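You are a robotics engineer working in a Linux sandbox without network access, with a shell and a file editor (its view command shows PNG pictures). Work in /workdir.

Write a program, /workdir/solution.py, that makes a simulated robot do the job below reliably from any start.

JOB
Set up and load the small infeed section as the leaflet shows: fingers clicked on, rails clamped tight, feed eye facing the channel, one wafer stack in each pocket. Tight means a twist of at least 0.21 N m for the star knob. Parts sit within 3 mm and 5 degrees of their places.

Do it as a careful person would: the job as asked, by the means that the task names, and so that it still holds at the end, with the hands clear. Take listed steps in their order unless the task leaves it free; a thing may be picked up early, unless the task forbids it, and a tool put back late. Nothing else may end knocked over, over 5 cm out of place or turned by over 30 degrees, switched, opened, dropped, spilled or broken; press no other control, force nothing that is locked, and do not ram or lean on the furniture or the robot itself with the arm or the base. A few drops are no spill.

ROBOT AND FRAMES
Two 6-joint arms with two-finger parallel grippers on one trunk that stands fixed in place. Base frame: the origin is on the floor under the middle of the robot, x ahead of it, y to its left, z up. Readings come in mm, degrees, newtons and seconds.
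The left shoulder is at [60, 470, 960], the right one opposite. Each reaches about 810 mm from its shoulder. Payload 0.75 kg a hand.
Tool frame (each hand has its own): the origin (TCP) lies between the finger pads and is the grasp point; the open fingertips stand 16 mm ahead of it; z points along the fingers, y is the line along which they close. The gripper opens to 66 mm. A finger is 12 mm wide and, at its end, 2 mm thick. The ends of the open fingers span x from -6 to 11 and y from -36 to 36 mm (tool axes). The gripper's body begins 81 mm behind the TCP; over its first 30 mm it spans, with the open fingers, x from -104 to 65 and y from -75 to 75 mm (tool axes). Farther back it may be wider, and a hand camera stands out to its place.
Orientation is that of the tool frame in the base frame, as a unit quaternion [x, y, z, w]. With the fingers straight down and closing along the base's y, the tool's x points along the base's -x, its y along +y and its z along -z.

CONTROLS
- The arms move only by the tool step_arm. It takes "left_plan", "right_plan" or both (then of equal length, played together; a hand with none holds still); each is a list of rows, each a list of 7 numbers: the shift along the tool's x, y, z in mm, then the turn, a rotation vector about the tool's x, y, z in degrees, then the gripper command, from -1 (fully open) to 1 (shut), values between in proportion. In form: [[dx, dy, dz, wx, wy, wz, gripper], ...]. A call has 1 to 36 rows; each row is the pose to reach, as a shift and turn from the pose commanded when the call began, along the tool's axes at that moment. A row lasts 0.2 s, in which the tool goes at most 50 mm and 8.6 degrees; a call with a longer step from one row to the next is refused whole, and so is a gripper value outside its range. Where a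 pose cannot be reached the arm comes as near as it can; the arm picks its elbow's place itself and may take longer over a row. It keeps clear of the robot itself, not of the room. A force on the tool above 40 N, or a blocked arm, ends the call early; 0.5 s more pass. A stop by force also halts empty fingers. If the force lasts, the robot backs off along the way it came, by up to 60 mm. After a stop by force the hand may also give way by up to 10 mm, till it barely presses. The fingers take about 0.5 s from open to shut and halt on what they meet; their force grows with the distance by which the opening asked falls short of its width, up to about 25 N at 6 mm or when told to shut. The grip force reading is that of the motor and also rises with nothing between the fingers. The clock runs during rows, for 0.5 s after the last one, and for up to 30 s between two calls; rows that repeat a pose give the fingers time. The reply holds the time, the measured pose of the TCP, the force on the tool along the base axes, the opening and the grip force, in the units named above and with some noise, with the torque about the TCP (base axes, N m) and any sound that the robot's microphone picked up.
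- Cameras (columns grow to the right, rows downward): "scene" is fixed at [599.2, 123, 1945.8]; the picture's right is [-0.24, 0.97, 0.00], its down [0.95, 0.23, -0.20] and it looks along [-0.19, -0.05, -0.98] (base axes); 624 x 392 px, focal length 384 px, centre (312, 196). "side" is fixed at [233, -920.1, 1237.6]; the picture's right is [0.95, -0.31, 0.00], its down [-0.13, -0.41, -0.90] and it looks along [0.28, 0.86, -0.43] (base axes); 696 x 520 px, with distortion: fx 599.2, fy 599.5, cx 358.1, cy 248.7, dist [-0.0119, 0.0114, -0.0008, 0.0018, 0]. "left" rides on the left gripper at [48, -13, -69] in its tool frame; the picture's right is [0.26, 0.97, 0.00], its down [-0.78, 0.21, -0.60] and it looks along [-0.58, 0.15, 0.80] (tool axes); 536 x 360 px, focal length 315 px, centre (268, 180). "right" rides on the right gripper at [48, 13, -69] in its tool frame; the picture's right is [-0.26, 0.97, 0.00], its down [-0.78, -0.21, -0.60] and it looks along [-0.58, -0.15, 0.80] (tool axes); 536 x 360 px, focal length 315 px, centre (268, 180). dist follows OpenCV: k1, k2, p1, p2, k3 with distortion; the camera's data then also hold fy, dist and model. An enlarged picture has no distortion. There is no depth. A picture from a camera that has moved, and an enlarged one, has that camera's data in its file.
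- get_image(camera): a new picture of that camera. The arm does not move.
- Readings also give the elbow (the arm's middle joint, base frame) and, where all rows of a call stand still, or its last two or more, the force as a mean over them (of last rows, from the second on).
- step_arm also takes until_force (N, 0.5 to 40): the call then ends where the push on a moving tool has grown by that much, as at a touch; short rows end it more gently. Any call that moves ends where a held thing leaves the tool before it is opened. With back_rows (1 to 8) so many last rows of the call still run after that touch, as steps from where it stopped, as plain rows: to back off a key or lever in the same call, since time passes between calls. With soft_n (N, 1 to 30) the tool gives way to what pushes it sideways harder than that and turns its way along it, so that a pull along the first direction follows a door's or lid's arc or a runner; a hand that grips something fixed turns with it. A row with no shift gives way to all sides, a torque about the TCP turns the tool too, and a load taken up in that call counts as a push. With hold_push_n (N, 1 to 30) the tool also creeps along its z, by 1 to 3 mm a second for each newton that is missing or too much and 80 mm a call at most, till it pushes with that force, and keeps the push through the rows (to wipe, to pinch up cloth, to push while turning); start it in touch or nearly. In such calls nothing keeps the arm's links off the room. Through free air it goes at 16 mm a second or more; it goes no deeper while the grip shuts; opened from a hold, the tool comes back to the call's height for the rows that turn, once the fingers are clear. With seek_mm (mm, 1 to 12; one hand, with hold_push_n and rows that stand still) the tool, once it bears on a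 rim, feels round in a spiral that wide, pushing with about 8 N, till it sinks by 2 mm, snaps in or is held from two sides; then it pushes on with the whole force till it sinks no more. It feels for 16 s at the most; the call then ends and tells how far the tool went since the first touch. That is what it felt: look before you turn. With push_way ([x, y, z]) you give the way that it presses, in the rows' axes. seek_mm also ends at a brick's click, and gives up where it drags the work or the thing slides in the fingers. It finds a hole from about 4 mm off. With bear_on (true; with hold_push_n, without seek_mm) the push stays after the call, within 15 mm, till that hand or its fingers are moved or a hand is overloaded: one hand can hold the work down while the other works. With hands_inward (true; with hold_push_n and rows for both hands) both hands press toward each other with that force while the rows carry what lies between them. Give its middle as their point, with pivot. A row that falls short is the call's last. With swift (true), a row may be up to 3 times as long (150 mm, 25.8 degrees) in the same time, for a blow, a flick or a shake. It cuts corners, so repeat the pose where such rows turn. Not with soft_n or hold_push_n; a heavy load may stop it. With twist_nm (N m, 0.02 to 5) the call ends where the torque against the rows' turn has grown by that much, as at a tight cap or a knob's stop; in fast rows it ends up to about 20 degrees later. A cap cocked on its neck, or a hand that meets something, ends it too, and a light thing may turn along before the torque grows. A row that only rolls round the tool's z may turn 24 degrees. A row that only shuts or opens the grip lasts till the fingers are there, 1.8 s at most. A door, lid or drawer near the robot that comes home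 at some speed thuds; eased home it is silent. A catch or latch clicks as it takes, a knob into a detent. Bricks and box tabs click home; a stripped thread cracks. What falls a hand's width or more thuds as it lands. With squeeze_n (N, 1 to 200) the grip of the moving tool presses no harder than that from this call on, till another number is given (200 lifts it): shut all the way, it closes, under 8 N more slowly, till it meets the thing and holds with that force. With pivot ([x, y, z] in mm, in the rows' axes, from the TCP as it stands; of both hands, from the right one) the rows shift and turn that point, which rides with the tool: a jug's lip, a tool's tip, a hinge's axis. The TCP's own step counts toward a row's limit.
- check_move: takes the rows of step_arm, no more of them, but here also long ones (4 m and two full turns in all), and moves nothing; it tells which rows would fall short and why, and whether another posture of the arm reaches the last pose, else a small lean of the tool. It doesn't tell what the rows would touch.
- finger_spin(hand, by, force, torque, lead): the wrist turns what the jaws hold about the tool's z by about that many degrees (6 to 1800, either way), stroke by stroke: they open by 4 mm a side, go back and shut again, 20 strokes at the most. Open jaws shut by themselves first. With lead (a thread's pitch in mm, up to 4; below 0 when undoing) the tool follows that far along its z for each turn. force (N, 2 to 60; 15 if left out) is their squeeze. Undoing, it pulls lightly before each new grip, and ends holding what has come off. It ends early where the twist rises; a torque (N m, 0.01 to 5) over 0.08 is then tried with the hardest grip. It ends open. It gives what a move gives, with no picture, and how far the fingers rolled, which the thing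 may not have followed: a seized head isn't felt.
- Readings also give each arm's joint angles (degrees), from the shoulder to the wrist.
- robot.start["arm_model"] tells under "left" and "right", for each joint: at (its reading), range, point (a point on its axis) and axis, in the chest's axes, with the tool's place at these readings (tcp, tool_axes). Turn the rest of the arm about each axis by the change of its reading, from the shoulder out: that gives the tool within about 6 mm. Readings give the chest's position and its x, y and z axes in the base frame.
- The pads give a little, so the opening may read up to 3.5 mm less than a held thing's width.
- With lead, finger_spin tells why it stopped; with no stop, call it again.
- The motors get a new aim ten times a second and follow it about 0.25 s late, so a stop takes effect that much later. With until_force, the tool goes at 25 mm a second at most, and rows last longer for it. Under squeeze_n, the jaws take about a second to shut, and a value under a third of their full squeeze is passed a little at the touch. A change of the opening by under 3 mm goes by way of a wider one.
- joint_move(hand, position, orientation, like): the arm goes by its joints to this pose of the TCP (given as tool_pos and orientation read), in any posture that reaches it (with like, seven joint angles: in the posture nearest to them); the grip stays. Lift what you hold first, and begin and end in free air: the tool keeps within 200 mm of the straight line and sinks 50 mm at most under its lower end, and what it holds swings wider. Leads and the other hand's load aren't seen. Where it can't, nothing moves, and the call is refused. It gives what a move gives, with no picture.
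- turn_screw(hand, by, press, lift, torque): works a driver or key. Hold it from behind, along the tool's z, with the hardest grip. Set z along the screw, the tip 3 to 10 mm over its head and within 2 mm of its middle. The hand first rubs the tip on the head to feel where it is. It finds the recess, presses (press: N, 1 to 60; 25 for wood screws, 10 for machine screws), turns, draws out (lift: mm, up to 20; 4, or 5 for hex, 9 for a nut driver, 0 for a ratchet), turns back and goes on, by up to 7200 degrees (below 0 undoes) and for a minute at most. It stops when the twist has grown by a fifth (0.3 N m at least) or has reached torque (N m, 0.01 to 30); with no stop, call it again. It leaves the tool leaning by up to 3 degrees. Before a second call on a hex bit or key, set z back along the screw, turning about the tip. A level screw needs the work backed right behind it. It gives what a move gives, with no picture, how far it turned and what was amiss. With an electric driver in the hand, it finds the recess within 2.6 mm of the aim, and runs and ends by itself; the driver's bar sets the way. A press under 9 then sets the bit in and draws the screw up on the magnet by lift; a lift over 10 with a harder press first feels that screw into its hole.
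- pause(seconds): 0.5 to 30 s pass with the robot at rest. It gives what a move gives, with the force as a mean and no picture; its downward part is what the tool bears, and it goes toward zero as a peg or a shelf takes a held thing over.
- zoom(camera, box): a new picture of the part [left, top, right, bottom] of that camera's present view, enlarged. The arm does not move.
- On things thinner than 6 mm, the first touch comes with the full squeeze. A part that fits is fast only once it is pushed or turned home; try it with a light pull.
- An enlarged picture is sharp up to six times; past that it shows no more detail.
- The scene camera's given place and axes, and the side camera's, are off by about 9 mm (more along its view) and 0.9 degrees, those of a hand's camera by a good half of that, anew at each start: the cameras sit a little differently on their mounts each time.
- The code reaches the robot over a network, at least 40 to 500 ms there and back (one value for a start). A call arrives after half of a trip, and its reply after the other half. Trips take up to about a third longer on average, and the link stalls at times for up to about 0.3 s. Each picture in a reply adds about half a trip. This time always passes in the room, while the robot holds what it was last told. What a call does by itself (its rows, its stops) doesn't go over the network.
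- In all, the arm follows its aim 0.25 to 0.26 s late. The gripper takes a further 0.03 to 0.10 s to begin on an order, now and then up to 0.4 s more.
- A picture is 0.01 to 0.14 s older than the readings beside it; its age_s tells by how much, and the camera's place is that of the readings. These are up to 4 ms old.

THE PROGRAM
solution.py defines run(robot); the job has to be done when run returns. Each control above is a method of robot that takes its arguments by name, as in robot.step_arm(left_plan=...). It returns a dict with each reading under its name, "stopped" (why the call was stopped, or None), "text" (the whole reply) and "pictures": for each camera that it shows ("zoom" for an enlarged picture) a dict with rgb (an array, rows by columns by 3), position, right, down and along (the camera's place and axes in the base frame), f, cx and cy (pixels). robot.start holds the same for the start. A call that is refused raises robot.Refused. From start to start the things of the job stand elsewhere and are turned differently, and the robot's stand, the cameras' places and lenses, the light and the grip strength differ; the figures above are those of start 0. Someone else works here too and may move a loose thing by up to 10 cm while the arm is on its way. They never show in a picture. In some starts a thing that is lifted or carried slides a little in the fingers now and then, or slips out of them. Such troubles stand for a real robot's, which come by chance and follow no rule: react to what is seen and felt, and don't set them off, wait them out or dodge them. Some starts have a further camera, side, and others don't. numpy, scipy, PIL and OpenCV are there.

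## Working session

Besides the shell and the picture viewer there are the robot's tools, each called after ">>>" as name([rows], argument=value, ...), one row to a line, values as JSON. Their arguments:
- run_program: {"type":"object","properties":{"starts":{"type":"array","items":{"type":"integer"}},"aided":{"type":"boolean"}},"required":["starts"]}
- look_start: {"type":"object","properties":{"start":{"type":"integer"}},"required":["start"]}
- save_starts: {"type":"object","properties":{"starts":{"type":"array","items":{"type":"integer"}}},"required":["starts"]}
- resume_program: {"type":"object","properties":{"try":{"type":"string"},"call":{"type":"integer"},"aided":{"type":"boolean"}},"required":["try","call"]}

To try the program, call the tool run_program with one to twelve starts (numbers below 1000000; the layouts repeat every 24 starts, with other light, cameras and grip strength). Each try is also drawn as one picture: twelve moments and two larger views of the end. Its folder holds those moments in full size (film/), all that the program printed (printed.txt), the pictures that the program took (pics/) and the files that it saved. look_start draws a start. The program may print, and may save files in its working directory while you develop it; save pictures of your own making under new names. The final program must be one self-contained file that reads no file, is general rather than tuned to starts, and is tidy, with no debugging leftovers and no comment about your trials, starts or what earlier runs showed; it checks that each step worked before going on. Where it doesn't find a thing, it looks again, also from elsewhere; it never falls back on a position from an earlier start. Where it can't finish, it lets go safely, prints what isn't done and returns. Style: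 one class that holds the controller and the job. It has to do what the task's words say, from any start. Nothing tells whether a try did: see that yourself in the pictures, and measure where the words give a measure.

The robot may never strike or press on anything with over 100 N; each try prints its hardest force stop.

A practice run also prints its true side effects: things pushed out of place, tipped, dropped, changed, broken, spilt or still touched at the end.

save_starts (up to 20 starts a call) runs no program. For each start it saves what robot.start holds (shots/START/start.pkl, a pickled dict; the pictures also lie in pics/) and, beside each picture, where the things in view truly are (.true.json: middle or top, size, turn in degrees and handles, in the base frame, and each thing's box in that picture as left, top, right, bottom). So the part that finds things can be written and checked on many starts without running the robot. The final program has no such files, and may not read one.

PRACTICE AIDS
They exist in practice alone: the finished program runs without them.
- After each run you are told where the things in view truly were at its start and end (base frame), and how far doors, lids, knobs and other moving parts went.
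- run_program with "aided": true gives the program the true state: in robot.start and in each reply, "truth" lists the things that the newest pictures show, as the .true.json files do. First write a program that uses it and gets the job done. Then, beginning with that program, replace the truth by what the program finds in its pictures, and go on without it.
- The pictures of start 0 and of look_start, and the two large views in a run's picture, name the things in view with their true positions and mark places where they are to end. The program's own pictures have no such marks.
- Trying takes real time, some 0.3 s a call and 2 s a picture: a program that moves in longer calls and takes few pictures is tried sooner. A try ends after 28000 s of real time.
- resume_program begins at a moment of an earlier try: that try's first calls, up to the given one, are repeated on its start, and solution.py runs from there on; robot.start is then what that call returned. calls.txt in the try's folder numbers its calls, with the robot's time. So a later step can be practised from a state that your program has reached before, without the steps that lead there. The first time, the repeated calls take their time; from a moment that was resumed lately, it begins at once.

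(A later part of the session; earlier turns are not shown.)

```bash
cd /workdir; sed -n 266,292p src/d_control.py; cat src/cd_planning.py src/b2_parts.py
```

```text
        return seen

    def sight_table(self, view):
        """Notes the hue that the table round the bed has in this camera."""
        points = grid(self.bed[:3, 3], (200, 450), 20).reshape(-1, 3)
        uv = pixels(view, apply(inverse(view.pose), points[shown(view, points, placed(BED_BULK, self.bed).planes)]))
        tones = np.log(np.array([lookup(view.rgb[..., k], uv) for k in range(3)]).T + 12)
        view.arm.hues += [tone - tone[1] for tone in tones if tone[2] > tone[0] + 0.05]
        if view.arm.hues:
            view.arm.hue = np.median(view.arm.hues, axis=0).astype(np.float32)

    def viewpoints(self, arm, target, away, lowest=865):
        """Free tool poses from which the hand's camera looks at the target past the jaws."""
        spot = apply(self.mount(arm), away * unit(np.array([0, -0.27, 1])))
        outward = heading(target - shoulder(arm.name))
        turns = (turn("z", outward + swing) @ turn("y", 180 - tilt) @ turn("z", roll)
                 for swing, tilt, roll in itertools.product((-45, 0, 45), (-25, -10, 15, 35), range(-150, 151, 30)))
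        poses = np.array([pose_of(target - axes[:3, :3] @ spot, axes) for axes in turns])
        joints = joints_for(arm.name, poses) - arm.errors[:6]
        return [pose for pose in poses[(joint_room(joints) > 6) & (abs(joints[:, 3]) < 80)]
                if pose[2, 3] > lowest and self.lack(arm, pose)[-1] < -10]

    def calibrate(self, arm):
        """Looks at the jaws, and at the bed from the poses that tell most of the arm's errors; gives the good views."""
        def gain(pose):
            bed, rates = self.expected(arm, self.joints_at(arm, pose))
            return np.linalg.slogdet(spread(0.7, 0.2, inverse(bed)) + rates @ self.doubt @ rates.T)[1]
# ---------------------------------------------------------------------------- room and reach

MAP_CORNER, MAP_SIZE = np.array([0, -760]), np.array([1050, 1520])
MARGINS = (0, 2, 3, 5, 8, 22)
MARGIN_COSTS = np.array([40, 8, 4, 2, 1, 0.5])
SLACKS = np.array([14, 10, 6])  # by which the jaws may open wider than what they are to hold
DETOUR_COST = 7.0  # of setting a part down to take it anew
HOPELESS = 150.0


def height_map(bodies):
    """The height of the highest of these bodies over each square millimetre; rows go with y."""
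    heights = np.full(MAP_SIZE[::-1], TABLE, np.float32)
    for corners, planes in zip(bodies.corners, bodies.planes):
        cells = np.rint(corners[:, :2] - MAP_CORNER).astype(np.int32)
        low, high = np.clip([cells.min(0), cells.max(0) + 1], 0, MAP_SIZE)
        region = heights[low[1]:high[1], low[0]:high[0]]
        if region.size:
            inside = np.zeros(region.shape, np.uint8)
            cv2.fillConvexPoly(inside, cv2.convexHull((cells - low).astype(np.int32)), 1)
            x, y = (np.arange(low[k], high[k]) + MAP_CORNER[k] for k in (0, 1))
            top = np.min([-(a * x + b * y[:, None] + d) / c for a, b, c, d in planes if c > 0.1], axis=0)
            region[:] = np.maximum(region, inside * top)
    return heights


def ground_of(bodies):
    """Height maps of the bodies, grown by each of the margins; only the widest also keeps off the table."""
    heights = height_map(joined(bodies, SHOULDERS))
    grown = [cv2.dilate(heights, np.ones((2 * margin + 1,) * 2, np.uint8)) for margin in MARGINS]
    return cv2.merge([layer + np.float32(0.7 * margin) * ((layer > TABLE) | (margin == MARGINS[-1]))
                      for layer, margin in zip(grown, MARGINS)])


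def under(ground, points):
    cells = np.clip(np.rint(points[..., :2]) - MAP_CORNER, 0, MAP_SIZE - 1).astype(int)
    return ground[cells[..., 1], cells[..., 0]]


def lack(ground, points):
    """By how much these points would have to rise to keep each of the margins."""
    return (under(ground, points) - points[..., 2:]).max(-2)


def pose_costs(arm, ground, tools, openings, stretch=0.0):
    """How awkward each tool pose is, for want of reach or of room."""
    joints = joints_for(arm.name, tools @ inverse(nudge(arm.errors[12:18]))) - arm.errors[:6]
    room = joint_room(joints) + stretch
    costs = np.where(room > 0, 2 * ramp(room, 17, 0) ** 2 + 5 * ramp(room, 4, 0) + 3 * (1 + tools[:, 2, 2]) ** 2, np.inf)
    costs += 7 * shakiness(joints) + 0.6 * ((joints[:, [3, 5]] / 150) ** 2).sum(1)
    able, openings = np.flatnonzero(room > 0), np.broadcast_to(openings, len(tools))
    for some in np.array_split(able, len(able) // 200 + 1):
        points = hand_points(arm.name, openings[some])
        short = lack(ground, points @ tools[some, :3, :3].transpose(0, 2, 1) + tools[some, None, :3, 3])
        costs[some] += ramp(short, 0, 3) @ MARGIN_COSTS + 15 * np.maximum(short[:, 0] - 3, 0)
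    return costs


def holds(arm, ground, kind, pose, grips):
    """For each grip, the cost and the tool pose of the arm's best way to hold a part that has this pose."""
    tools = (pose @ np.array(kind.turns))[:, None] @ np.array([g.pose for g in grips])
    openings = np.broadcast_to([g.width + SLACKS[-1] for g in grips], tools.shape[:2])
    slant = abs(tools[..., 2, 1])
    level = (slant < 0.52) & (tools[..., 2, 2] < -0.3)
    costs = np.full(level.shape, np.inf)
    costs[level] = pose_costs(arm, ground, tools[level], openings[level]) + 5 * slant[level]
    best = costs.argmin(0), np.arange(len(grips))
    return costs[best] + [g.cost / 2 for g in grips], tools[best]


def strokes(arm, ground, pose, grips):
    """For each grip, the angle and the first tool pose of the arm's widest clockwise stroke on a knob."""
    notches = np.array([turn("z", -k * NOTCH / 2) for k in range(28)])
    tools = (pose @ notches)[:, None] @ np.array([g.pose for g in grips])
    costs = [pose_costs(arm, ground, shift(z=z) @ tools.reshape(-1, 4, 4), KNOB_OPENING) for z in (0, KNOB.clear)]
    costs = np.max(costs, 0).reshape(len(notches), -1)
    free = costs < min(costs.min() + 5, 30)
    runs = np.cumprod([np.roll(free, -k, 0) for k in range(len(notches))], 0).sum(0)
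    return np.maximum(runs.max(0) - 1, 0) // 2 * NOTCH, tools[runs.argmax(0), np.arange(len(grips))]


def screwed(knob, angle):
    return knob @ turn("z", -angle) @ shift(z=-THREAD * angle / 360)


def leaned(eye, hand, angle):
    """The eye's pose when it leans toward that hand's shoulder, about the mouth of its socket."""
    pivot = shift(*apply(eye, [0, 0, -14])) @ turn("z", heading(shoulder(hand) - eye[:3, 3]))
    return pivot @ turn("y", angle) @ inverse(pivot) @ eye


def way_out(tool, length):
    """The tool's pose after it has risen by so much along the faces of its jaws."""
    return shift(*length * unit(UP - tool[2, 1] * tool[:3, 1])) @ tool


def is_gripped(arm, kind):
    return arm.opening > min(g.width for g in kind.grips) - 4.5


def is_true(part, bed):
    """Whether a part stands true in its place; a knob may still be high on its stud."""
    off = inverse(bed @ part.kind.places[part.place]) @ part.pose
    return (abs(off[:3, 3]) < part.kind.leeway).all() and (part.kind is KNOB or abs(wrap(heading(off[:, 0]), 180)) < 5)


def free_spots(ground, kind, spots, wish, count):
    """A few spots, out of those given and near the point `wish`, where a part can stand clear of all else."""
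    heights = under(ground[..., 0], spots[:, None] + np.concatenate([ring(r, 0) for r in range(4, 70, 4)]))
    heights = heights.reshape(len(spots), -1, 24) - spots[:, None, 2:]
    rings = int(np.linalg.norm(kind.points[:, :2], axis=1).max() + 8) // 4
    level = (np.ptp(heights[:, :rings], axis=(1, 2)) < 1.5) & (abs(heights[:, 0, 0]) < 8)
    costs = np.linalg.norm((spots - wish)[:, :2], axis=1) + 200 * (heights > 15).mean((1, 2)) + spots[:, 2]
    chosen = []
    for spot in spots[level][np.argsort(costs[level])]:
        if len(chosen) < count and all(np.linalg.norm(spot - other) > 70 for other in chosen):
            chosen.append(spot)
    return chosen


# ---------------------------------------------------------------------------- the bed and its parts

TABLE = 740.0
DECK = 45.6
PITCH = 78.0
STUDS = [(x, y) for x in (46.5, -46.5) for y in (156.0, -156.0)]
STUD_TOP = 73.6
THREAD = 1.25
KNOB_RISE = 7.9  # a knob that rests on its stud stands so much higher than a tight one
FREE_RUN = 2090.0  # degrees by which it then turns before it comes near the rail
KNOB_OPENING = 42.0
SEATED, TIGHT = 0.22, 0.3  # N m at which a quick and a slow stroke on a knob end
RAIL_LANE = TABLE + 112  # the height at which a rail is carried
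# How a finger's foot enters the channel, which is hardly wider than it: shift across, height over its place, lean.
CHANNEL_ENTRY = [(-1.7, 18, 2), (-1.7, 16.5, 4), (-1.7, 14, 4), (-1.7, 12, 4), (-0.7, 12, 4), (0.3, 12, 4), (1.2, 12, 4),
                 (1, 11.5, 2), (0.3, 11, 0), (0, 11, 0)]
NOTCH = 360 / 14  # the jaws fit a knob again after this angle
POST = np.array([86.5, -39.1, 0.0])
PLATFORM = solid(box((-200, 180), 620, (800, 833)))
SHOULDERS = joined(*(solid(box(60, 60, (-130, 30)) + shoulder(hand)) for hand in HANDS))
FLIPS = [shift(), turn("x", 180), turn("y", 180), turn("z", 180)]
LENS = box((10.5, 10.5), 4.5, (2.5, 7.5))[:4]


def peg(x, y, low, high, taper):
    return np.r_[box(x, y, (low, high - 2 * taper)), rectangle(x - taper, y - taper, high)]


def bed_shape():
    """The bed; its origin lies on the table under its middle, and the channel runs along y."""
    pieces = [solid(box(73, 254, (0, 29.7)), creases=False), solid(box(10.9, 14.8, (0, 63.4)) + POST),
              solid(peg(2.7, 4.95, 63.4, 71.7, 1.15) + POST)]
    pieces += [solid(drum(3.95, DECK - 2, STUD_TOP, stud, 16), creases=False) for stud in STUDS]
    for side in (-1, 1):
        pieces += [solid(box((8.5, 74.9), 259.9, (32.2, DECK)) * [side, 1, 1]),
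                   solid(box(73, (252, 259.9), (0, 32.2)) * [1, side, 1])]
        pieces += [solid(box((70, 92.8), (197, 223), (0, 3.5)) * [side, end, 1], creases=False) for end in (-1, 1)]
        pieces += [solid(drum(5, 0, 9, (84 * side, y), 6), drawn=False) for y in (-210, 210)]
    for y in PITCH * np.arange(-3, 4):
        pieces += [outline(rectangle(7.5, (y - 13, y + 13), 30.7), UP),
                   solid(peg(2.95, 2.95, 30.7, 38.6, 1.3) + [0, y, 0])]
    return joined(*pieces)


def knob_shape():
    angles = np.array([-1, -0.5, -0.25, 0, 0.25, 0.5, 1]) * np.pi / 7
    radii = np.array([12, 13.7, 14.7, 15.1, 14.7, 13.7, 12])
    lobe = np.r_[np.c_[radii * np.cos(angles), radii * np.sin(angles)], [[0, 0]]]
    lobe = solid(np.array([[*point, z] for point in lobe for z in (2, 13)]), creases=False)
    lobe.edges = lobe.edges[np.minimum(lobe.edges[:, 0], lobe.edges[:, 3]) > 1]
    return joined(*(placed(lobe, turn("z", k * 360 / 7)) for k in range(7)), solid(drum(12.2, 2, 13), drawn=False),
                  solid(drum(9.15, -13, 3), creases=False))


def grip(at, yaw, tilt, width, cost=0.0, depth=8.0, askew=0.0):
    """A way to hold a part, in its frame: the pads meet at `at`, and the tool leans by `tilt` to point toward `yaw`."""
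    pose = shift(*at) @ turn("z", yaw) @ turn("y", 180 - tilt) @ turn("x", askew) @ shift(-PAD[0], 0, -depth)
    return SimpleNamespace(pose=pose, width=width, cost=cost)


def presses(kind):
    """Ways to press on a part's top with the lowest corner of the shut jaws, if need be short of its middle."""
    top = kind.rests[0][2, 3]
    return [SimpleNamespace(
        pose=turn("z", yaw) @ grip((-short, 0, top), 0, tilt, 0, depth=15.2).pose @ shift(-4.5 * np.sign(tilt)),
        width=0, cost=abs(tilt) / 15 + 3 * short)
        for yaw in range(0, 360, 6) for tilt in range(-69, 70, 3) for short in ((0, 3, 6, 9) if kind is EYE else (0,))]


def across(length, width, yaw):
    """How far the jaws must open for a rectangle when the tool points toward `yaw`."""
    return length * abs(np.sin(yaw * RAD)) + width * abs(np.cos(yaw * RAD))


def eye_grips():
    """The eye is held by two faces, or across two corners where its post is only just within reach."""
    faces = [(yaw, tilt, height, depth, cost) for yaw in (0, 90, 180, 270) for height, depth, cost, tilts in (
        (7, 8, 0, range(-50, 71, 5)), (10, 10, 1, range(-50, 71, 5)), (0, 8, 1, (-135, -90, -45, 45, 90, 135, 180)))
        for tilt in tilts]
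    corners = [(180 + side * yaw, tilt, height, depth, cost + 0.2 * abs(yaw - 34)) for side in (-1, 1)
               for yaw in (22, 28, 33, 35, 37, 39) for tilt in (40, 45, *np.arange(49, 71, 1.5))
               for height, depth, cost in ((7, 8, 5), (10, 10, 7), (12, 11.5, 11), (13, 13, 19))]
    return [grip((0, 0, height), yaw, tilt, across(18.8, 27.4, yaw), cost, depth)
            for yaw, tilt, height, depth, cost in faces + corners]


def kind_of(name, shape, tint, rests=(), **traits):
    """A kind of part.

    `turns` leave it the same, `looks` leave its outline so, and `rests` are how it may lie if fallen. The
    `rough_grips` only serve to fetch it from an awkward spot. At `clear` mm over its place it touches nothing, and
    down to `seat` it slides freely. Once there, it is seen within `leeway` mm of its place along each axis.
    """
    corners = np.concatenate(shape.corners)
    usual = dict(face=shape, turns=FLIPS[:1], looks=traits.get("turns", FLIPS[:1]), yaws=range(0, 180, 15),
                 rough_grips=[], squeeze=200, clicks=False, leeway=(3.5, 3.5, 4))
    return SimpleNamespace(
        name=name, shape=shape, tint=tint, points=skin([corners], 8), radius=np.linalg.norm(corners, axis=1).max(),
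        rests=[shift(z=-apply(rest, corners)[:, 2].min()) @ rest for rest in (shift(), *rests)], **{**usual, **traits})


BED = bed_shape()
BED_BULK = joined(solid(box(74.9, 259.9, (0, DECK))), solid(box(10.9, 14.8, (0, 63.4)) + POST))
PARTS_ROOM = solid(box(2000, 2000, (0, TABLE + 52)))  # what the parts may fill as long as they aren't found
LEAFLET_ROOM = solid(np.r_[rectangle((90, 400), 340, 0), rectangle((230, 400), 340, 270)])  # likewise, the leaflet
LEAFLET = kind_of("leaflet", placed(solid(box(1.5, 210.5, 149), rough=1.5), turn("y", 30)), "pale",
                  yaws=range(-12, 13, 2))
LEAFLET_STAND = solid(np.r_[rectangle((-82, 160), 218, -134), rectangle((74, 82), 218, 136)])
FINGER = kind_of(
    "finger", joined(solid(box(12, 7.5, (-24.4, -12.4)), 0.5), solid(box(5, 7.5, (-12.4, 24.4)), 1.0)), "pale",
    places=[shift(0, PITCH * k, 55.1) @ turn("z", 90) for k in (0, -1, 1, -2, 2, -3, 3)],
    grips=[grip((0, 0, height), yaw, tilt, across(10, 15, yaw), cost, depth) for yaw in (0, 90)
           for tilt in range(-60, 61, 5) for height, depth, cost in ((12, 8, 0), (17, 8, 1), (12, 11.5, 2))],
    rough_grips=[grip((0, 0, height), yaw, tilt, across(10, 15, yaw), 2 + 0.1 * abs(wrap(yaw, 90)), 11.5)
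                 for yaw in range(0, 180, 10) for tilt in range(-60, 61, 4) for height in (14, 20)],
    turns=FLIPS[::3], rests=[turn("x", 90), turn("x", -90), turn("y", 100.8), turn("y", -100.8)],
    clear=19, seat=3.5, clicks=True)
RAIL = kind_of(
    "rail", joined(solid(box(250, 20, 9)), *(outline(ring(4.8, 9, (x, 0)), UP) for x in (-156, 156))), "pale",
    places=[shift(x, 0, DECK + 9) @ turn("z", 90) for x in (46.5, -46.5)],
    grips=[*(grip((x, 0, 3.5), yaw, tilt, 40 + 0.3 * abs(askew), 1.5 * abs(askew) + 2 * (x < 150), askew=askew)
             for x in (117, 195, 225, 242) for yaw in (0, 180) for tilt in range(-30, 61, 5)
             for askew in (0, -3, 3, -6, 6, -9, 9)),
           *(grip((241, 0, 3.5), yaw + aside, tilt, 40 + 0.3 * abs(aside), 0.5 + 0.1 * abs(aside))
             for yaw in (0, 180) for tilt in range(30, 61, 5) for aside in (-12, -9, -6, 6, 9, 12))],
    yaws=np.arange(78, 103, 1.5), face=solid(box(250, 20, (8.8, 9)), creases=False), clear=33, seat=-0.5,
    leeway=(7, 3.5, 3))
KNOB = kind_of(
    "knob", knob_shape(), "dark", places=[shift(*stud, DECK + 31) for stud in STUDS],
    grips=[grip((0, 0, 7), yaw, tilt, 29.5) for yaw in (90, 270)
           for tilt in (*range(-50, 61, 5), -150, -135, -120, -90, 90, 120, 135, 150, 180)],
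    rough_grips=[grip((0, 0, 10), yaw, tilt, 30, 2, 11.5) for yaw in (90, 103, 270, 283) for tilt in range(-60, 61, 3)],
    turns=[turn("z", k * 360 / 7) for k in range(7)], yaws=range(0, 50, 10),
    rests=[turn("y", 180), turn("y", -90), turn("y", -71.5), turn("z", 180) @ turn("y", -90),
           turn("z", 180) @ turn("y", -71.5)], clear=KNOB_RISE + 6.5, seat=KNOB_RISE - 0.5, leeway=(3, 3, KNOB_RISE + 3))
EYE = kind_of(
    "eye", solid(box(9.25, 13.7, 16.1), 1.0), "blue", places=[shift(*POST[:2], 79.5) @ turn("z", 180)],
    grips=eye_grips(), looks=FLIPS, rests=[turn("x", 90), turn("y", -90)],
    rough_grips=[grip((0, 0, 11), yaw, tilt, across(18.8, 27.4, yaw), 2 + 0.1 * abs(wrap(yaw, 90)), 11)
                 for yaw in range(0, 360, 10) for tilt in range(-60, 61, 4)],
    clear=13, seat=3.5, clicks=True, leeway=(5, 5, 7))
STACK = kind_of(
    "stack", solid(drum(24, -25.7, 25.7)[:, [2, 0, 1]], creases=False, rough=0.6), "pale",
    places=[shift(0, PITCH * k, DECK + 22.6) @ turn("z", 90) for k in (0.5, -0.5, 1.5, -1.5, 2.5, -2.5)],
    grips=[grip((0, 0, 18), 90, 0, 52, 1, 11),
           *(grip((x, 0, 1), 0, tilt, 48.4, 1 + abs(x) / 8, 11) for tilt in range(-60, 61, 5) for x in (-8, 0, 8))],
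    rough_grips=[grip((0, 0, 8), 90, 0, 52),
                 *(grip((0, 0, 19), 90 + yaw, 0, 52 + 0.4 * abs(yaw) + 0.2 * abs(askew), 5, 11, askew)
                   for yaw in (-14, -7, 0, 7, 14) for askew in (-12, 0, 12)),
                 *(grip((x, 0, 3), yaw, tilt, 48.4 + 0.4 * abs(yaw), 3 + abs(yaw) / 5, 11)
                   for x in (-16, 0, 16) for yaw in (-15, 0, 15) for tilt in range(-60, 61, 5))],
    turns=[flip @ turn("x", roll) for flip in FLIPS[::3] for roll in range(0, 360, 6)], rests=[turn("y", 90)],
    looks=FLIPS[::3], squeeze=6.5, clear=38, seat=0.8, leeway=(2.7, 7, 4))
KINDS = [FINGER, RAIL, KNOB, EYE, STACK]
```

```bash
cd /workdir; cat src/b_arm.py; cat dev/log.py dev/full.py; cat lg.sh; ls runs/035_start10
```

```text
# ---------------------------------------------------------------------------- the arms

HANDS = {"left": -1, "right": 1}
JOINT_LIMITS = np.array([[-170, -98, 20, -168, 4, -164], [170, 69.9, 172, 168, 123, 164]])
JOINT_AXES = "zyyzyz"
LINKS = [shift(), shift(), shift(59.55, 0, 300), shift(z=300), shift(), shift(z=199.7)]
LINK_MASSES = [(0.0, (0, 0, 0)), (0.8, (10, 0, 200)), (0.32, (0, 0, 105)), (0.42, (0, 0, -50)), (0.12, (0, 0, 47)),
               (0.75, (-15, 0, -110))]
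CAMERA_MOUNTS = {"left": nudge([47.9, -12.6, -69.4, -31.17, -23.99, 72.40]),
                 "right": nudge([47.6, 12.5, -70.1, -25.70, -33.37, 100.77])}
# Likely size of an arm's errors: its joints' zeros, their flex for each N m, the tool's pose, the camera's pose.
ERROR_SIZES = np.r_[1.2, 1.2, 1.2, 3, 3, 3, 0.01, 0.04, 0.1, 0.4, 0.5, 0.3, [1.2] * 3, [0.6] * 3, 3, 3, 6, [0.4] * 3]
PAD = np.array([3.0, 0.0, 8.0])  # the point between the jaws at which they hold best
GIVE = np.array([0.3, 0.27, 0.22, 2.0, 0.8, 2.0])  # degrees by which each joint yields to 1 N m


def shoulder(hand):
    return np.array([60.0, -470.0 * HANDS[hand], 960.0])


def link_frames(hand, joints):
    """The frame of each link; the last one is the tool's."""
    frames = [shift(*shoulder(hand))]
    for link, axis, angle in zip(LINKS, JOINT_AXES, joints):
        frames.append(frames[-1] @ link @ turn(axis, angle * (HANDS[hand] if axis == "z" else 1)))
    return frames[1:]


def tool_pose(hand, joints):
    return link_frames(hand, joints)[-1]


def joints_for(hand, pose):
    """Joint angles, elbow up, for a tool pose or an array of them. Beyond reach, the arm points there stretched."""
    x, y, z = (pose[..., :3, 3] - LINKS[5][2, 3] * pose[..., :3, 2] - shoulder(hand)).T
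    upper, fore, crank = np.linalg.norm(LINKS[2][:3, 3]), LINKS[3][2, 3], np.arctan2(*LINKS[2][[0, 2], 3])
    bend = np.arccos(np.clip((x * x + y * y + z * z - upper ** 2 - fore ** 2) / (2 * upper * fore), -1, 0.993))
    lean = np.arctan2(np.hypot(x, y), z) - np.arctan2(fore * np.sin(bend), upper + fore * np.cos(bend))
    swing, pitch = np.arctan2(y, x), lean + bend
    east, north, up = (pose[..., k, :3].T for k in range(3))
    out, side = np.cos(swing) * east + np.sin(swing) * north, np.cos(swing) * north - np.sin(swing) * east
    front, along = np.cos(pitch) * out - np.sin(pitch) * up, np.sin(pitch) * out + np.cos(pitch) * up
    return np.array([HANDS[hand] * swing, lean - crank, bend + crank, HANDS[hand] * np.arctan2(side[2], front[2]),
                     np.arccos(np.clip(along[2], -1, 1)), HANDS[hand] * np.arctan2(along[1], -along[0])]).T / RAD


def joint_room(joints):
    """How far the joints are from their nearest limit."""
    return np.minimum(joints - JOINT_LIMITS[0], JOINT_LIMITS[1] - joints).min(-1)


def shakiness(joints):
    """From 0 to 1: near full stretch, the elbow comes to rest a little differently after each move."""
    return np.clip((52 - joints[..., 2]) / 32, 0, 1) ** 2


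def end_shaky(paths):
    return any(shakiness(path[-1]) > 0.06 for _, path in paths)


def joint_lines(hand, frames):
    axes = [HANDS[hand] * frame[:3, 2] if axis == "z" else frame[:3, 1] for frame, axis in zip(frames, JOINT_AXES)]
    return np.array([frame[:3, 3] for frame in frames]), np.array(axes)


def joint_rates(hand, joints):
    """The tool's shift and turn, in base axes, for one degree of each joint."""
    frames = link_frames(hand, joints)
    origins, axes = joint_lines(hand, frames)
    return np.r_[np.cross(axes, frames[-1][:3, 3] - origins).T * RAD, axes.T]


def weight_torques(hand, joints):
    frames = link_frames(hand, joints)
    origins, axes = joint_lines(hand, frames)
    masses = np.array([mass for mass, _ in LINK_MASSES])[:, None]
    moments = masses * [apply(frame, middle) for frame, (_, middle) in zip(frames, LINK_MASSES)]
    levers = np.cumsum(moments[::-1], 0)[::-1] - np.cumsum(masses[::-1], 0)[::-1] * origins
    return (axes * np.cross(levers, -9.81e-3 * UP)).sum(1)


def dead_band(hand, joints):
    """A joint rests anywhere in a band round its command: the band's middle (the sag) and its half width."""
    torques = weight_torques(hand, joints)
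    return (torques * [0, 0.184, 0.1, 0.7, 0.33, 0],
            np.array([0.13, 0.5 + 0.085 * abs(torques[1]), 0.37, 0.17, 0.24, 0.17]))


def jaw_lines(opening):
    """The jaws' edges that the hand's own camera sees, in the tool frame."""
    lines = ([[-17, 4.25, -28], [-1.5, -0.05, 14.9], [8.2, 0.07, 15.15]], [[8.2, 1.8, 15.15], [16.95, 20.55, -28]],
             [[-7.1, 4.3, -28], [2, 1.85, -2.5], [7.1, 4.3, -28]])
    return joined(*(outline((np.array(line) + [0, opening / 2, 0]) * [1, side, 1], -UP, False)
                    for line in lines for side in (-1, 1)))


def jaw_bodies(opening):
    blade = np.r_[rectangle((-1.5, 8.2), (0, 1.8), 15.2), rectangle((-17, 18), (4.2, 20.6), -28),
                  rectangle((-29, 21), (7.3, 26), -60)]
    knuckle = drum(10, 5, 27, (17.5, -47), 12)[:, [0, 2, 1]]
    return [(body + [0, opening / 2, 0]) * [1, side, 1] for body in (blade, knuckle) for side in (-1, 1)]


def hand_points(hand, opening):
    """Points all over the hand, in the tool frame, for an opening or an array of them."""
    return (HAND + np.multiply.outer(np.asarray(opening) / 2, np.outer(JAW_SIDES, [0, 1, 0]))) * [1, HANDS[hand], 1]


JAW = np.r_[skin(jaw_bodies(0)[1::2], 9),
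            skin([np.r_[rectangle((-1.5, 8.2), (0, 1.8), 15.2), rectangle((-7, 11.6), (1.5, 8.4), 0)]], 5),
            np.linspace([[3, 1.8, 15.2]] * 3, [[x, 20.6, -28] for x in (-8, 0.5, 9)], 8)[2:].reshape(-1, 3)]
PALM = skin([box((-28, 21), 75, (-96, -72)), box((-36, 16), 36, (-140, -96)), drum(35, -235, -140, count=8),
             apply(CAMERA_MOUNTS["right"], box(11.5, 8, (-17, -1.5))),
             apply(shift(-81, 0, -114.5) @ turn("y", 25), box(23, 22, 14))], 12)
HAND = np.r_[JAW, JAW * [1, -1, 1], PALM]
JAW_SIDES = np.repeat([1, -1, 0], [len(JAW), len(JAW), len(PALM)])



_last = {}
_judge, _search = judge, search
def judge(view, kind, fresh, fit, screens):
    _judge(view, kind, fresh, fit, screens); _last.setdefault('fits', []).append(fit); _last['view'] = view; return fit
def search(view, *a, **k):
    fit = _search(view, *a, **k); _last.setdefault('found', []).append(fit); _last['found'] = _last['found'][-4:]; _last['sview'] = view; return fit
def print(*a, **k):
    import builtins
    builtins.print(*a, **k) if 'file' in k else P('#### PRINT', *a)
def pstr(T): return '%s yaw %.1f tilt %.1f' % (T[:3, 3].round(1), heading(T[:, 0]), angle_between(T[:3, 2], UP))
def tstr(T): return 'tilt %.0f head %.0f' % (angle_between(T[:3, 2], -UP), heading(-T[:, 0]))
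def vs_truth(s, kind, T):
    ts = [t for t in s.robot.truth or [] if kind.name in t['name']]
    if not ts: return ''
    t = min(ts, key=lambda t: np.linalg.norm(t['centre'] - T[:3, 3])); d = T[:3, 3] - t['centre']
    return '' if np.linalg.norm(d) > 40 else 'TRUE d %s %.1f t%s' % (d.round(1), wrap(heading(T[:, 0]) - t['yaw'], 360 / 7 if kind is KNOB else 180), t['tilt'])
class Stream:
    f = open('stream.pkl', 'wb')
    def append(s, d): pickle.dump(d, s.f); s.f.flush()
class Logged(Infeed):
    data = Stream(); keep = False
    def t(s): return '[%d %.0f]' % (s.robot.n, s.reply['time_s'])
    def note(s, reply):
        super().note(reply)
        if reply is not s.robot.start and extra(reply): P('   !', s.t(), [x[:150] for x in extra(reply)])
    def locate(s, arm, part, *a):
        _last['fits'] = []; before = part.pose; was = part.merit; ok = super().locate(arm, part, *a); fit = max(_last['fits'], key=lambda f: f.merit); v = _last['view']
        save(part.kind.name + ('' if part.place is None else '_pl') + ('' if ok else '_no'), draw(v, [fit])); s.data.append(slim(v, what='zoom', kind=part.kind.name, guess=before, ok=ok, n=_count[0], hue=v.hue, seen=was, place=part.place, fallen=part.fallen, bed=s.bed, parts=[(p.kind.name, p.pose) for p in s.parts if p is not part]))
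        P('   locate v%03d' % _count[0], arm.name[0], part.kind.name, ok, 'merit %.2f sup %.2f n %d' % (fit.merit, fit.support, fit.count), pstr(part.pose), 'moved', (part.pose - before)[:3, 3].round(1), vs_truth(s, part.kind, part.pose), part.votes if part.kind is EYE else '',
          '' if part.place is None else 'OFF ' + pstr(inverse(s.bed @ part.kind.places[part.place]) @ part.pose)); return ok
    def scan(s, view, *a):
        t = time.process_time(); s.data.append(slim(view, what='wide', hue=view.hue, n=_count[0] + 1, bed=s.bed, parts=[(p.kind.name, p.pose) for p in s.parts])); save('wide', view.rgb); n = _count[0]; super().scan(view, *a)
        P('  scan v%03d' % n, s.t(), view.arm.name, view.pose[:3, 3].round(), 'missing', [s.missing(k) for k in KINDS], 'cpu %.1f' % (time.process_time() - t))
    def route(s, part, place):
        g = super().route(part, place); P(' ROUTE', s.t(), part.kind.name, part.pose[:3, 3].round(), g.arm.name, tstr(part.pose @ g.grip.pose), 'w %.1f' % g.grip.width, apply(g.grip.pose, PAD).round(), '->', g.place, g.goal[:3, 3].round(), tstr(g.goal @ g.grip.pose), np.array(g.costs)); return g
    def take(s, part, choices):
        try: super().take(part, choices)
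        finally: P('  take', s.t(), [(a.opening, s.reply[a.name + '_gripper_force'], between(part.pose @ g.pose, s.tool(a)).round(1)) for a, g in choices])
    def sight_held(s, arm):
        H = arm.hold; _last['found'] = []
        try: super().sight_held(arm)
        finally:
            v = _last['sview']; save('held', draw(v, _last['found'][:1])); s.data.append(slim(v, what='held', kind=arm.part.kind.name, n=_count[0], hold=H, mount=s.mount(arm), opening=arm.opening, hue=v.hue))
            P('   held v%03d' % _count[0], arm.opening, *['%.2f %s' % (f.support, between(shift(*PAD), s.mount(arm) @ f.pose @ inverse(H) @ shift(*PAD)).round(1)) for f in _last['found']], vs_truth(s, arm.part.kind, s.tool(arm) @ arm.hold))
    def sight_bed(s, view):
        a = view.arm; T0 = inverse(s.bed) @ s.tool(a); ok = super().sight_bed(view)
        if a.part:
            f = _last['found'][-1]; save('bed', draw(view, [f])); P('   bed v%03d' % _count[0], ok, '%.2f %d' % (f.support, f.count), 'local', (inverse(f.pose) @ inverse(s.mount(a)) - T0)[:3, 3], 'learnt', (inverse(s.bed) @ s.tool(a) - T0)[:3, 3])
        return ok
    def off(s, goal): return [((s.tool(a) - T)[:3, 3].round(1), s.reply[a.name + '_force'][2]) for a, T in s.tools_for(goal)]
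    def lower(s, goal, *a):
        b = s.off(goal); ok = super().lower(goal, *a); P('  lower', s.t(), ok, *b, '->', *s.off(goal)); return ok
    def rub(s, goal, r):
        b = s.off(goal); super().rub(goal, r); P('   rub', r, *b, '->', *s.off(goal))
    def withdraw(s, arms):
        b = [a.opening for a in arms]; super().withdraw(arms); P('   withdraw', s.t(), b, [(round(33 * (1 - a.jaws), 1), a.opening) for a in arms])
    def click(s, arm, tool):
        n = s.robot.n; ok = super().click(arm, tool); P('  click', s.t(), ok, s.robot.n - n, (s.tool(arm) - tool)[:3, 3].round(1), s.reply[arm.name + '_force'], 'pops', s.pops); return ok
    def swing(s, arm, knob, start, end, pace, **o):
        r = super().swing(arm, knob, start, end, pace, **o)
        if o: P('   swing', s.t(), '%.0f..%.0f -> %.0f pace %.1f z %.1f' % (start, end, r, pace, knob[2, 3] - s.bed[2, 3]), (s.tool(arm) - screwed(knob, r) @ arm.grip.pose)[:3, 3].round(1), arm.opening, s.reply[arm.name + '_gripper_force'], s.reply[arm.name + '_torque'][2])
        return r
    def advance(s):
        checkpoint(s, s.undone()); super().advance()
    def prepare(s):
        super().prepare(); P('bed', s.t(), pstr(s.bed), 'leaflet', s.leaflet.corners[0][:2].mean(0) - s.bed[:3, 3], [a.errors[:6] for a in s.arms])
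    def dump(s):
        pickle.dump(dict(bed=s.bed, leaflet=s.leaflet, errors=[a.errors for a in s.arms], parts=[(p.kind.name, p.pose) for p in s.parts]), open('data.pkl', 'wb')); import resource; P(s.robot.report(), s.t(), resource.getrusage(0).ru_maxrss // 1024, 'MB')

def run(robot):
    s = Logged(Timed(robot)); P(time.strftime('%X'))
    try:
        if robot.start['time_s'] > 1: resume(s)
        else: s.prepare()
        s.work(); s.finish()
    except Exception: P(traceback.format_exc())
    s.dump(); P(time.strftime('%X'), s.undone())
#!/bin/bash
# lg.sh run [grep -v pattern] : compact log
sed 's/array//g; s/np.float64//g; s/  */ /g; s/\[ /[/g; s/ \]/]/g; s/merit //; s/ sup [0-9.]* n [0-9]*//; s/; the commanded pose.*//; s/^CHECKPOINT.*\] /CP /' /workdir/runs/$1/out.txt | grep -v "${2:-^zzz}" | cut -c1-165
calls.txt
cp_123.pkl
cp_147.pkl
cp_172.pkl
cp_197.pkl
cp_227.pkl
cp_255.pkl
cp_297.pkl
cp_300.pkl
cp_342.pkl
cp_378.pkl
cp_382.pkl
cp_576.pkl
cp_583.pkl
cp_589.pkl
cp_595.pkl
cp_641.pkl
cp_647.pkl
cp_653.pkl
cp_698.pkl
cp_704.pkl
cp_710.pkl
cp_783.pkl
cp_789.pkl
data.pkl
film
film.png
out.txt
pics
printed.txt
solution.py
stream.pkl
v001_wide.jpg
v002_rail.jpg
v003_stack.jpg
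v004_stack.jpg
v005_stack.jpg
v006_stack.jpg
v007_stack.jpg
v008_stack.jpg
v009_wide.jpg
v010_knob.jpg
v011_knob.jpg
v012_knob.jpg
v013_knob.jpg
v014_finger_no.jpg
v015_finger_no.jpg
v016_finger.jpg
v017_finger.jpg
v018_finger.jpg
v019_finger.jpg
v020_finger.jpg
v021_wide.jpg
v022_rail_no.jpg
v023_wide.jpg
v024_eye.jpg
v025_finger.jpg
v026_wide.jpg
v027_rail.jpg
v028_wide.jpg
v029_wide.jpg
v030_wide.jpg
v031_wide.jpg
v032_finger_no.jpg
v033_wide.jpg
v034_wide.jpg
v035_wide.jpg
v036_wide.jpg
v037_wide.jpg
v038_finger.jpg
v039_stack.jpg
v040_stack.jpg
v041_stack.jpg
v042_finger.jpg
v043_finger.jpg
v044_finger.jpg
v045_bed.jpg
v046_held.jpg
v047_finger_pl.jpg
v048_finger.jpg
v049_bed.jpg
v050_held.jpg
v051_finger_pl.jpg
v052_finger.jpg
v053_bed.jpg
v054_held.jpg
v055_finger_pl.jpg
v056_finger.jpg
v057_bed.jpg
v058_held.jpg
v059_finger_pl.jpg
v060_finger.jpg
v061_bed.jpg
v062_held.jpg
v063_finger_pl.jpg
v064_finger.jpg
v065_finger.jpg
v066_bed.jpg
v067_held.jpg
v068_finger_pl.jpg
v069_finger.jpg
v070_finger.jpg
v071_finger.jpg
v072_bed.jpg
v073_held.jpg
v074_finger_pl.jpg
v075_rail.jpg
v076_rail.jpg
v077_bed.jpg
v078_bed.jpg
v079_held.jpg
v080_held.jpg
v081_rail_pl.jpg
v082_rail_pl.jpg
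v083_rail_no.jpg
v084_wide.jpg
v085_rail_no.jpg
v086_rail_no.jpg
v087_wide.jpg
v088_rail_no.jpg
v089_rail_no.jpg
v090_wide.jpg
v091_rail_no.jpg
v092_wide.jpg
v093_rail_no.jpg
v094_wide.jpg
v095_wide.jpg
v096_rail_no.jpg
v097_rail.jpg
v098_rail.jpg
v099_rail.jpg
v100_bed.jpg
v101_bed.jpg
v102_held.jpg
v103_held.jpg
v104_held.jpg
v105_held.jpg
v106_held.jpg
v107_held.jpg
v108_held.jpg
v109_held.jpg
v110_held.jpg
v111_held.jpg
v112_held.jpg
v113_held.jpg
v114_rail_pl_no.jpg
v115_rail_pl.jpg
v116_rail_pl.jpg
v117_wide.jpg
v118_knob.jpg
v119_knob.jpg
v120_wide.jpg
v121_stack.jpg
v122_wide.jpg
v123_stack.jpg
v124_stack.jpg
v125_stack.jpg
v126_stack.jpg
v127_stack.jpg
v128_wide.jpg
v129_eye.jpg
v130_wide.jpg
v131_wide.jpg
v132_knob.jpg
v133_wide.jpg
v134_wide.jpg
v135_knob.jpg
v136_knob.jpg
v137_stack.jpg
v138_stack.jpg
v139_wide.jpg
v140_knob.jpg
v141_knob.jpg
v142_wide.jpg
v143_stack.jpg
v144_wide.jpg
v145_stack.jpg
v146_stack.jpg
v147_stack.jpg
v148_stack.jpg
v149_stack.jpg
v150_wide.jpg
v151_wide.jpg
v152_eye.jpg
v153_knob.jpg
v154_wide.jpg
v155_knob.jpg
v156_knob.jpg
v157_stack.jpg
v158_stack.jpg
v159_stack.jpg
v160_wide.jpg
v161_knob.jpg
v162_wide.jpg
v163_stack.jpg
v164_wide.jpg
v165_eye.jpg
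v166_knob.jpg
v167_knob.jpg
v168_wide.jpg
v169_stack.jpg
v170_stack.jpg
v171_stack.jpg
v172_stack.jpg
v173_stack.jpg
v174_wide.jpg
v175_wide.jpg
v176_knob.jpg
v177_stack.jpg
v178_stack.jpg
v179_eye.jpg
v180_stack.jpg
v181_stack.jpg
v182_knob.jpg
v183_knob.jpg
v184_wide.jpg
v185_wide.jpg
v186_wide.jpg
v187_wide.jpg
v188_wide.jpg
v189_stack.jpg
v190_wide.jpg
v191_wide.jpg
v192_knob.jpg
```

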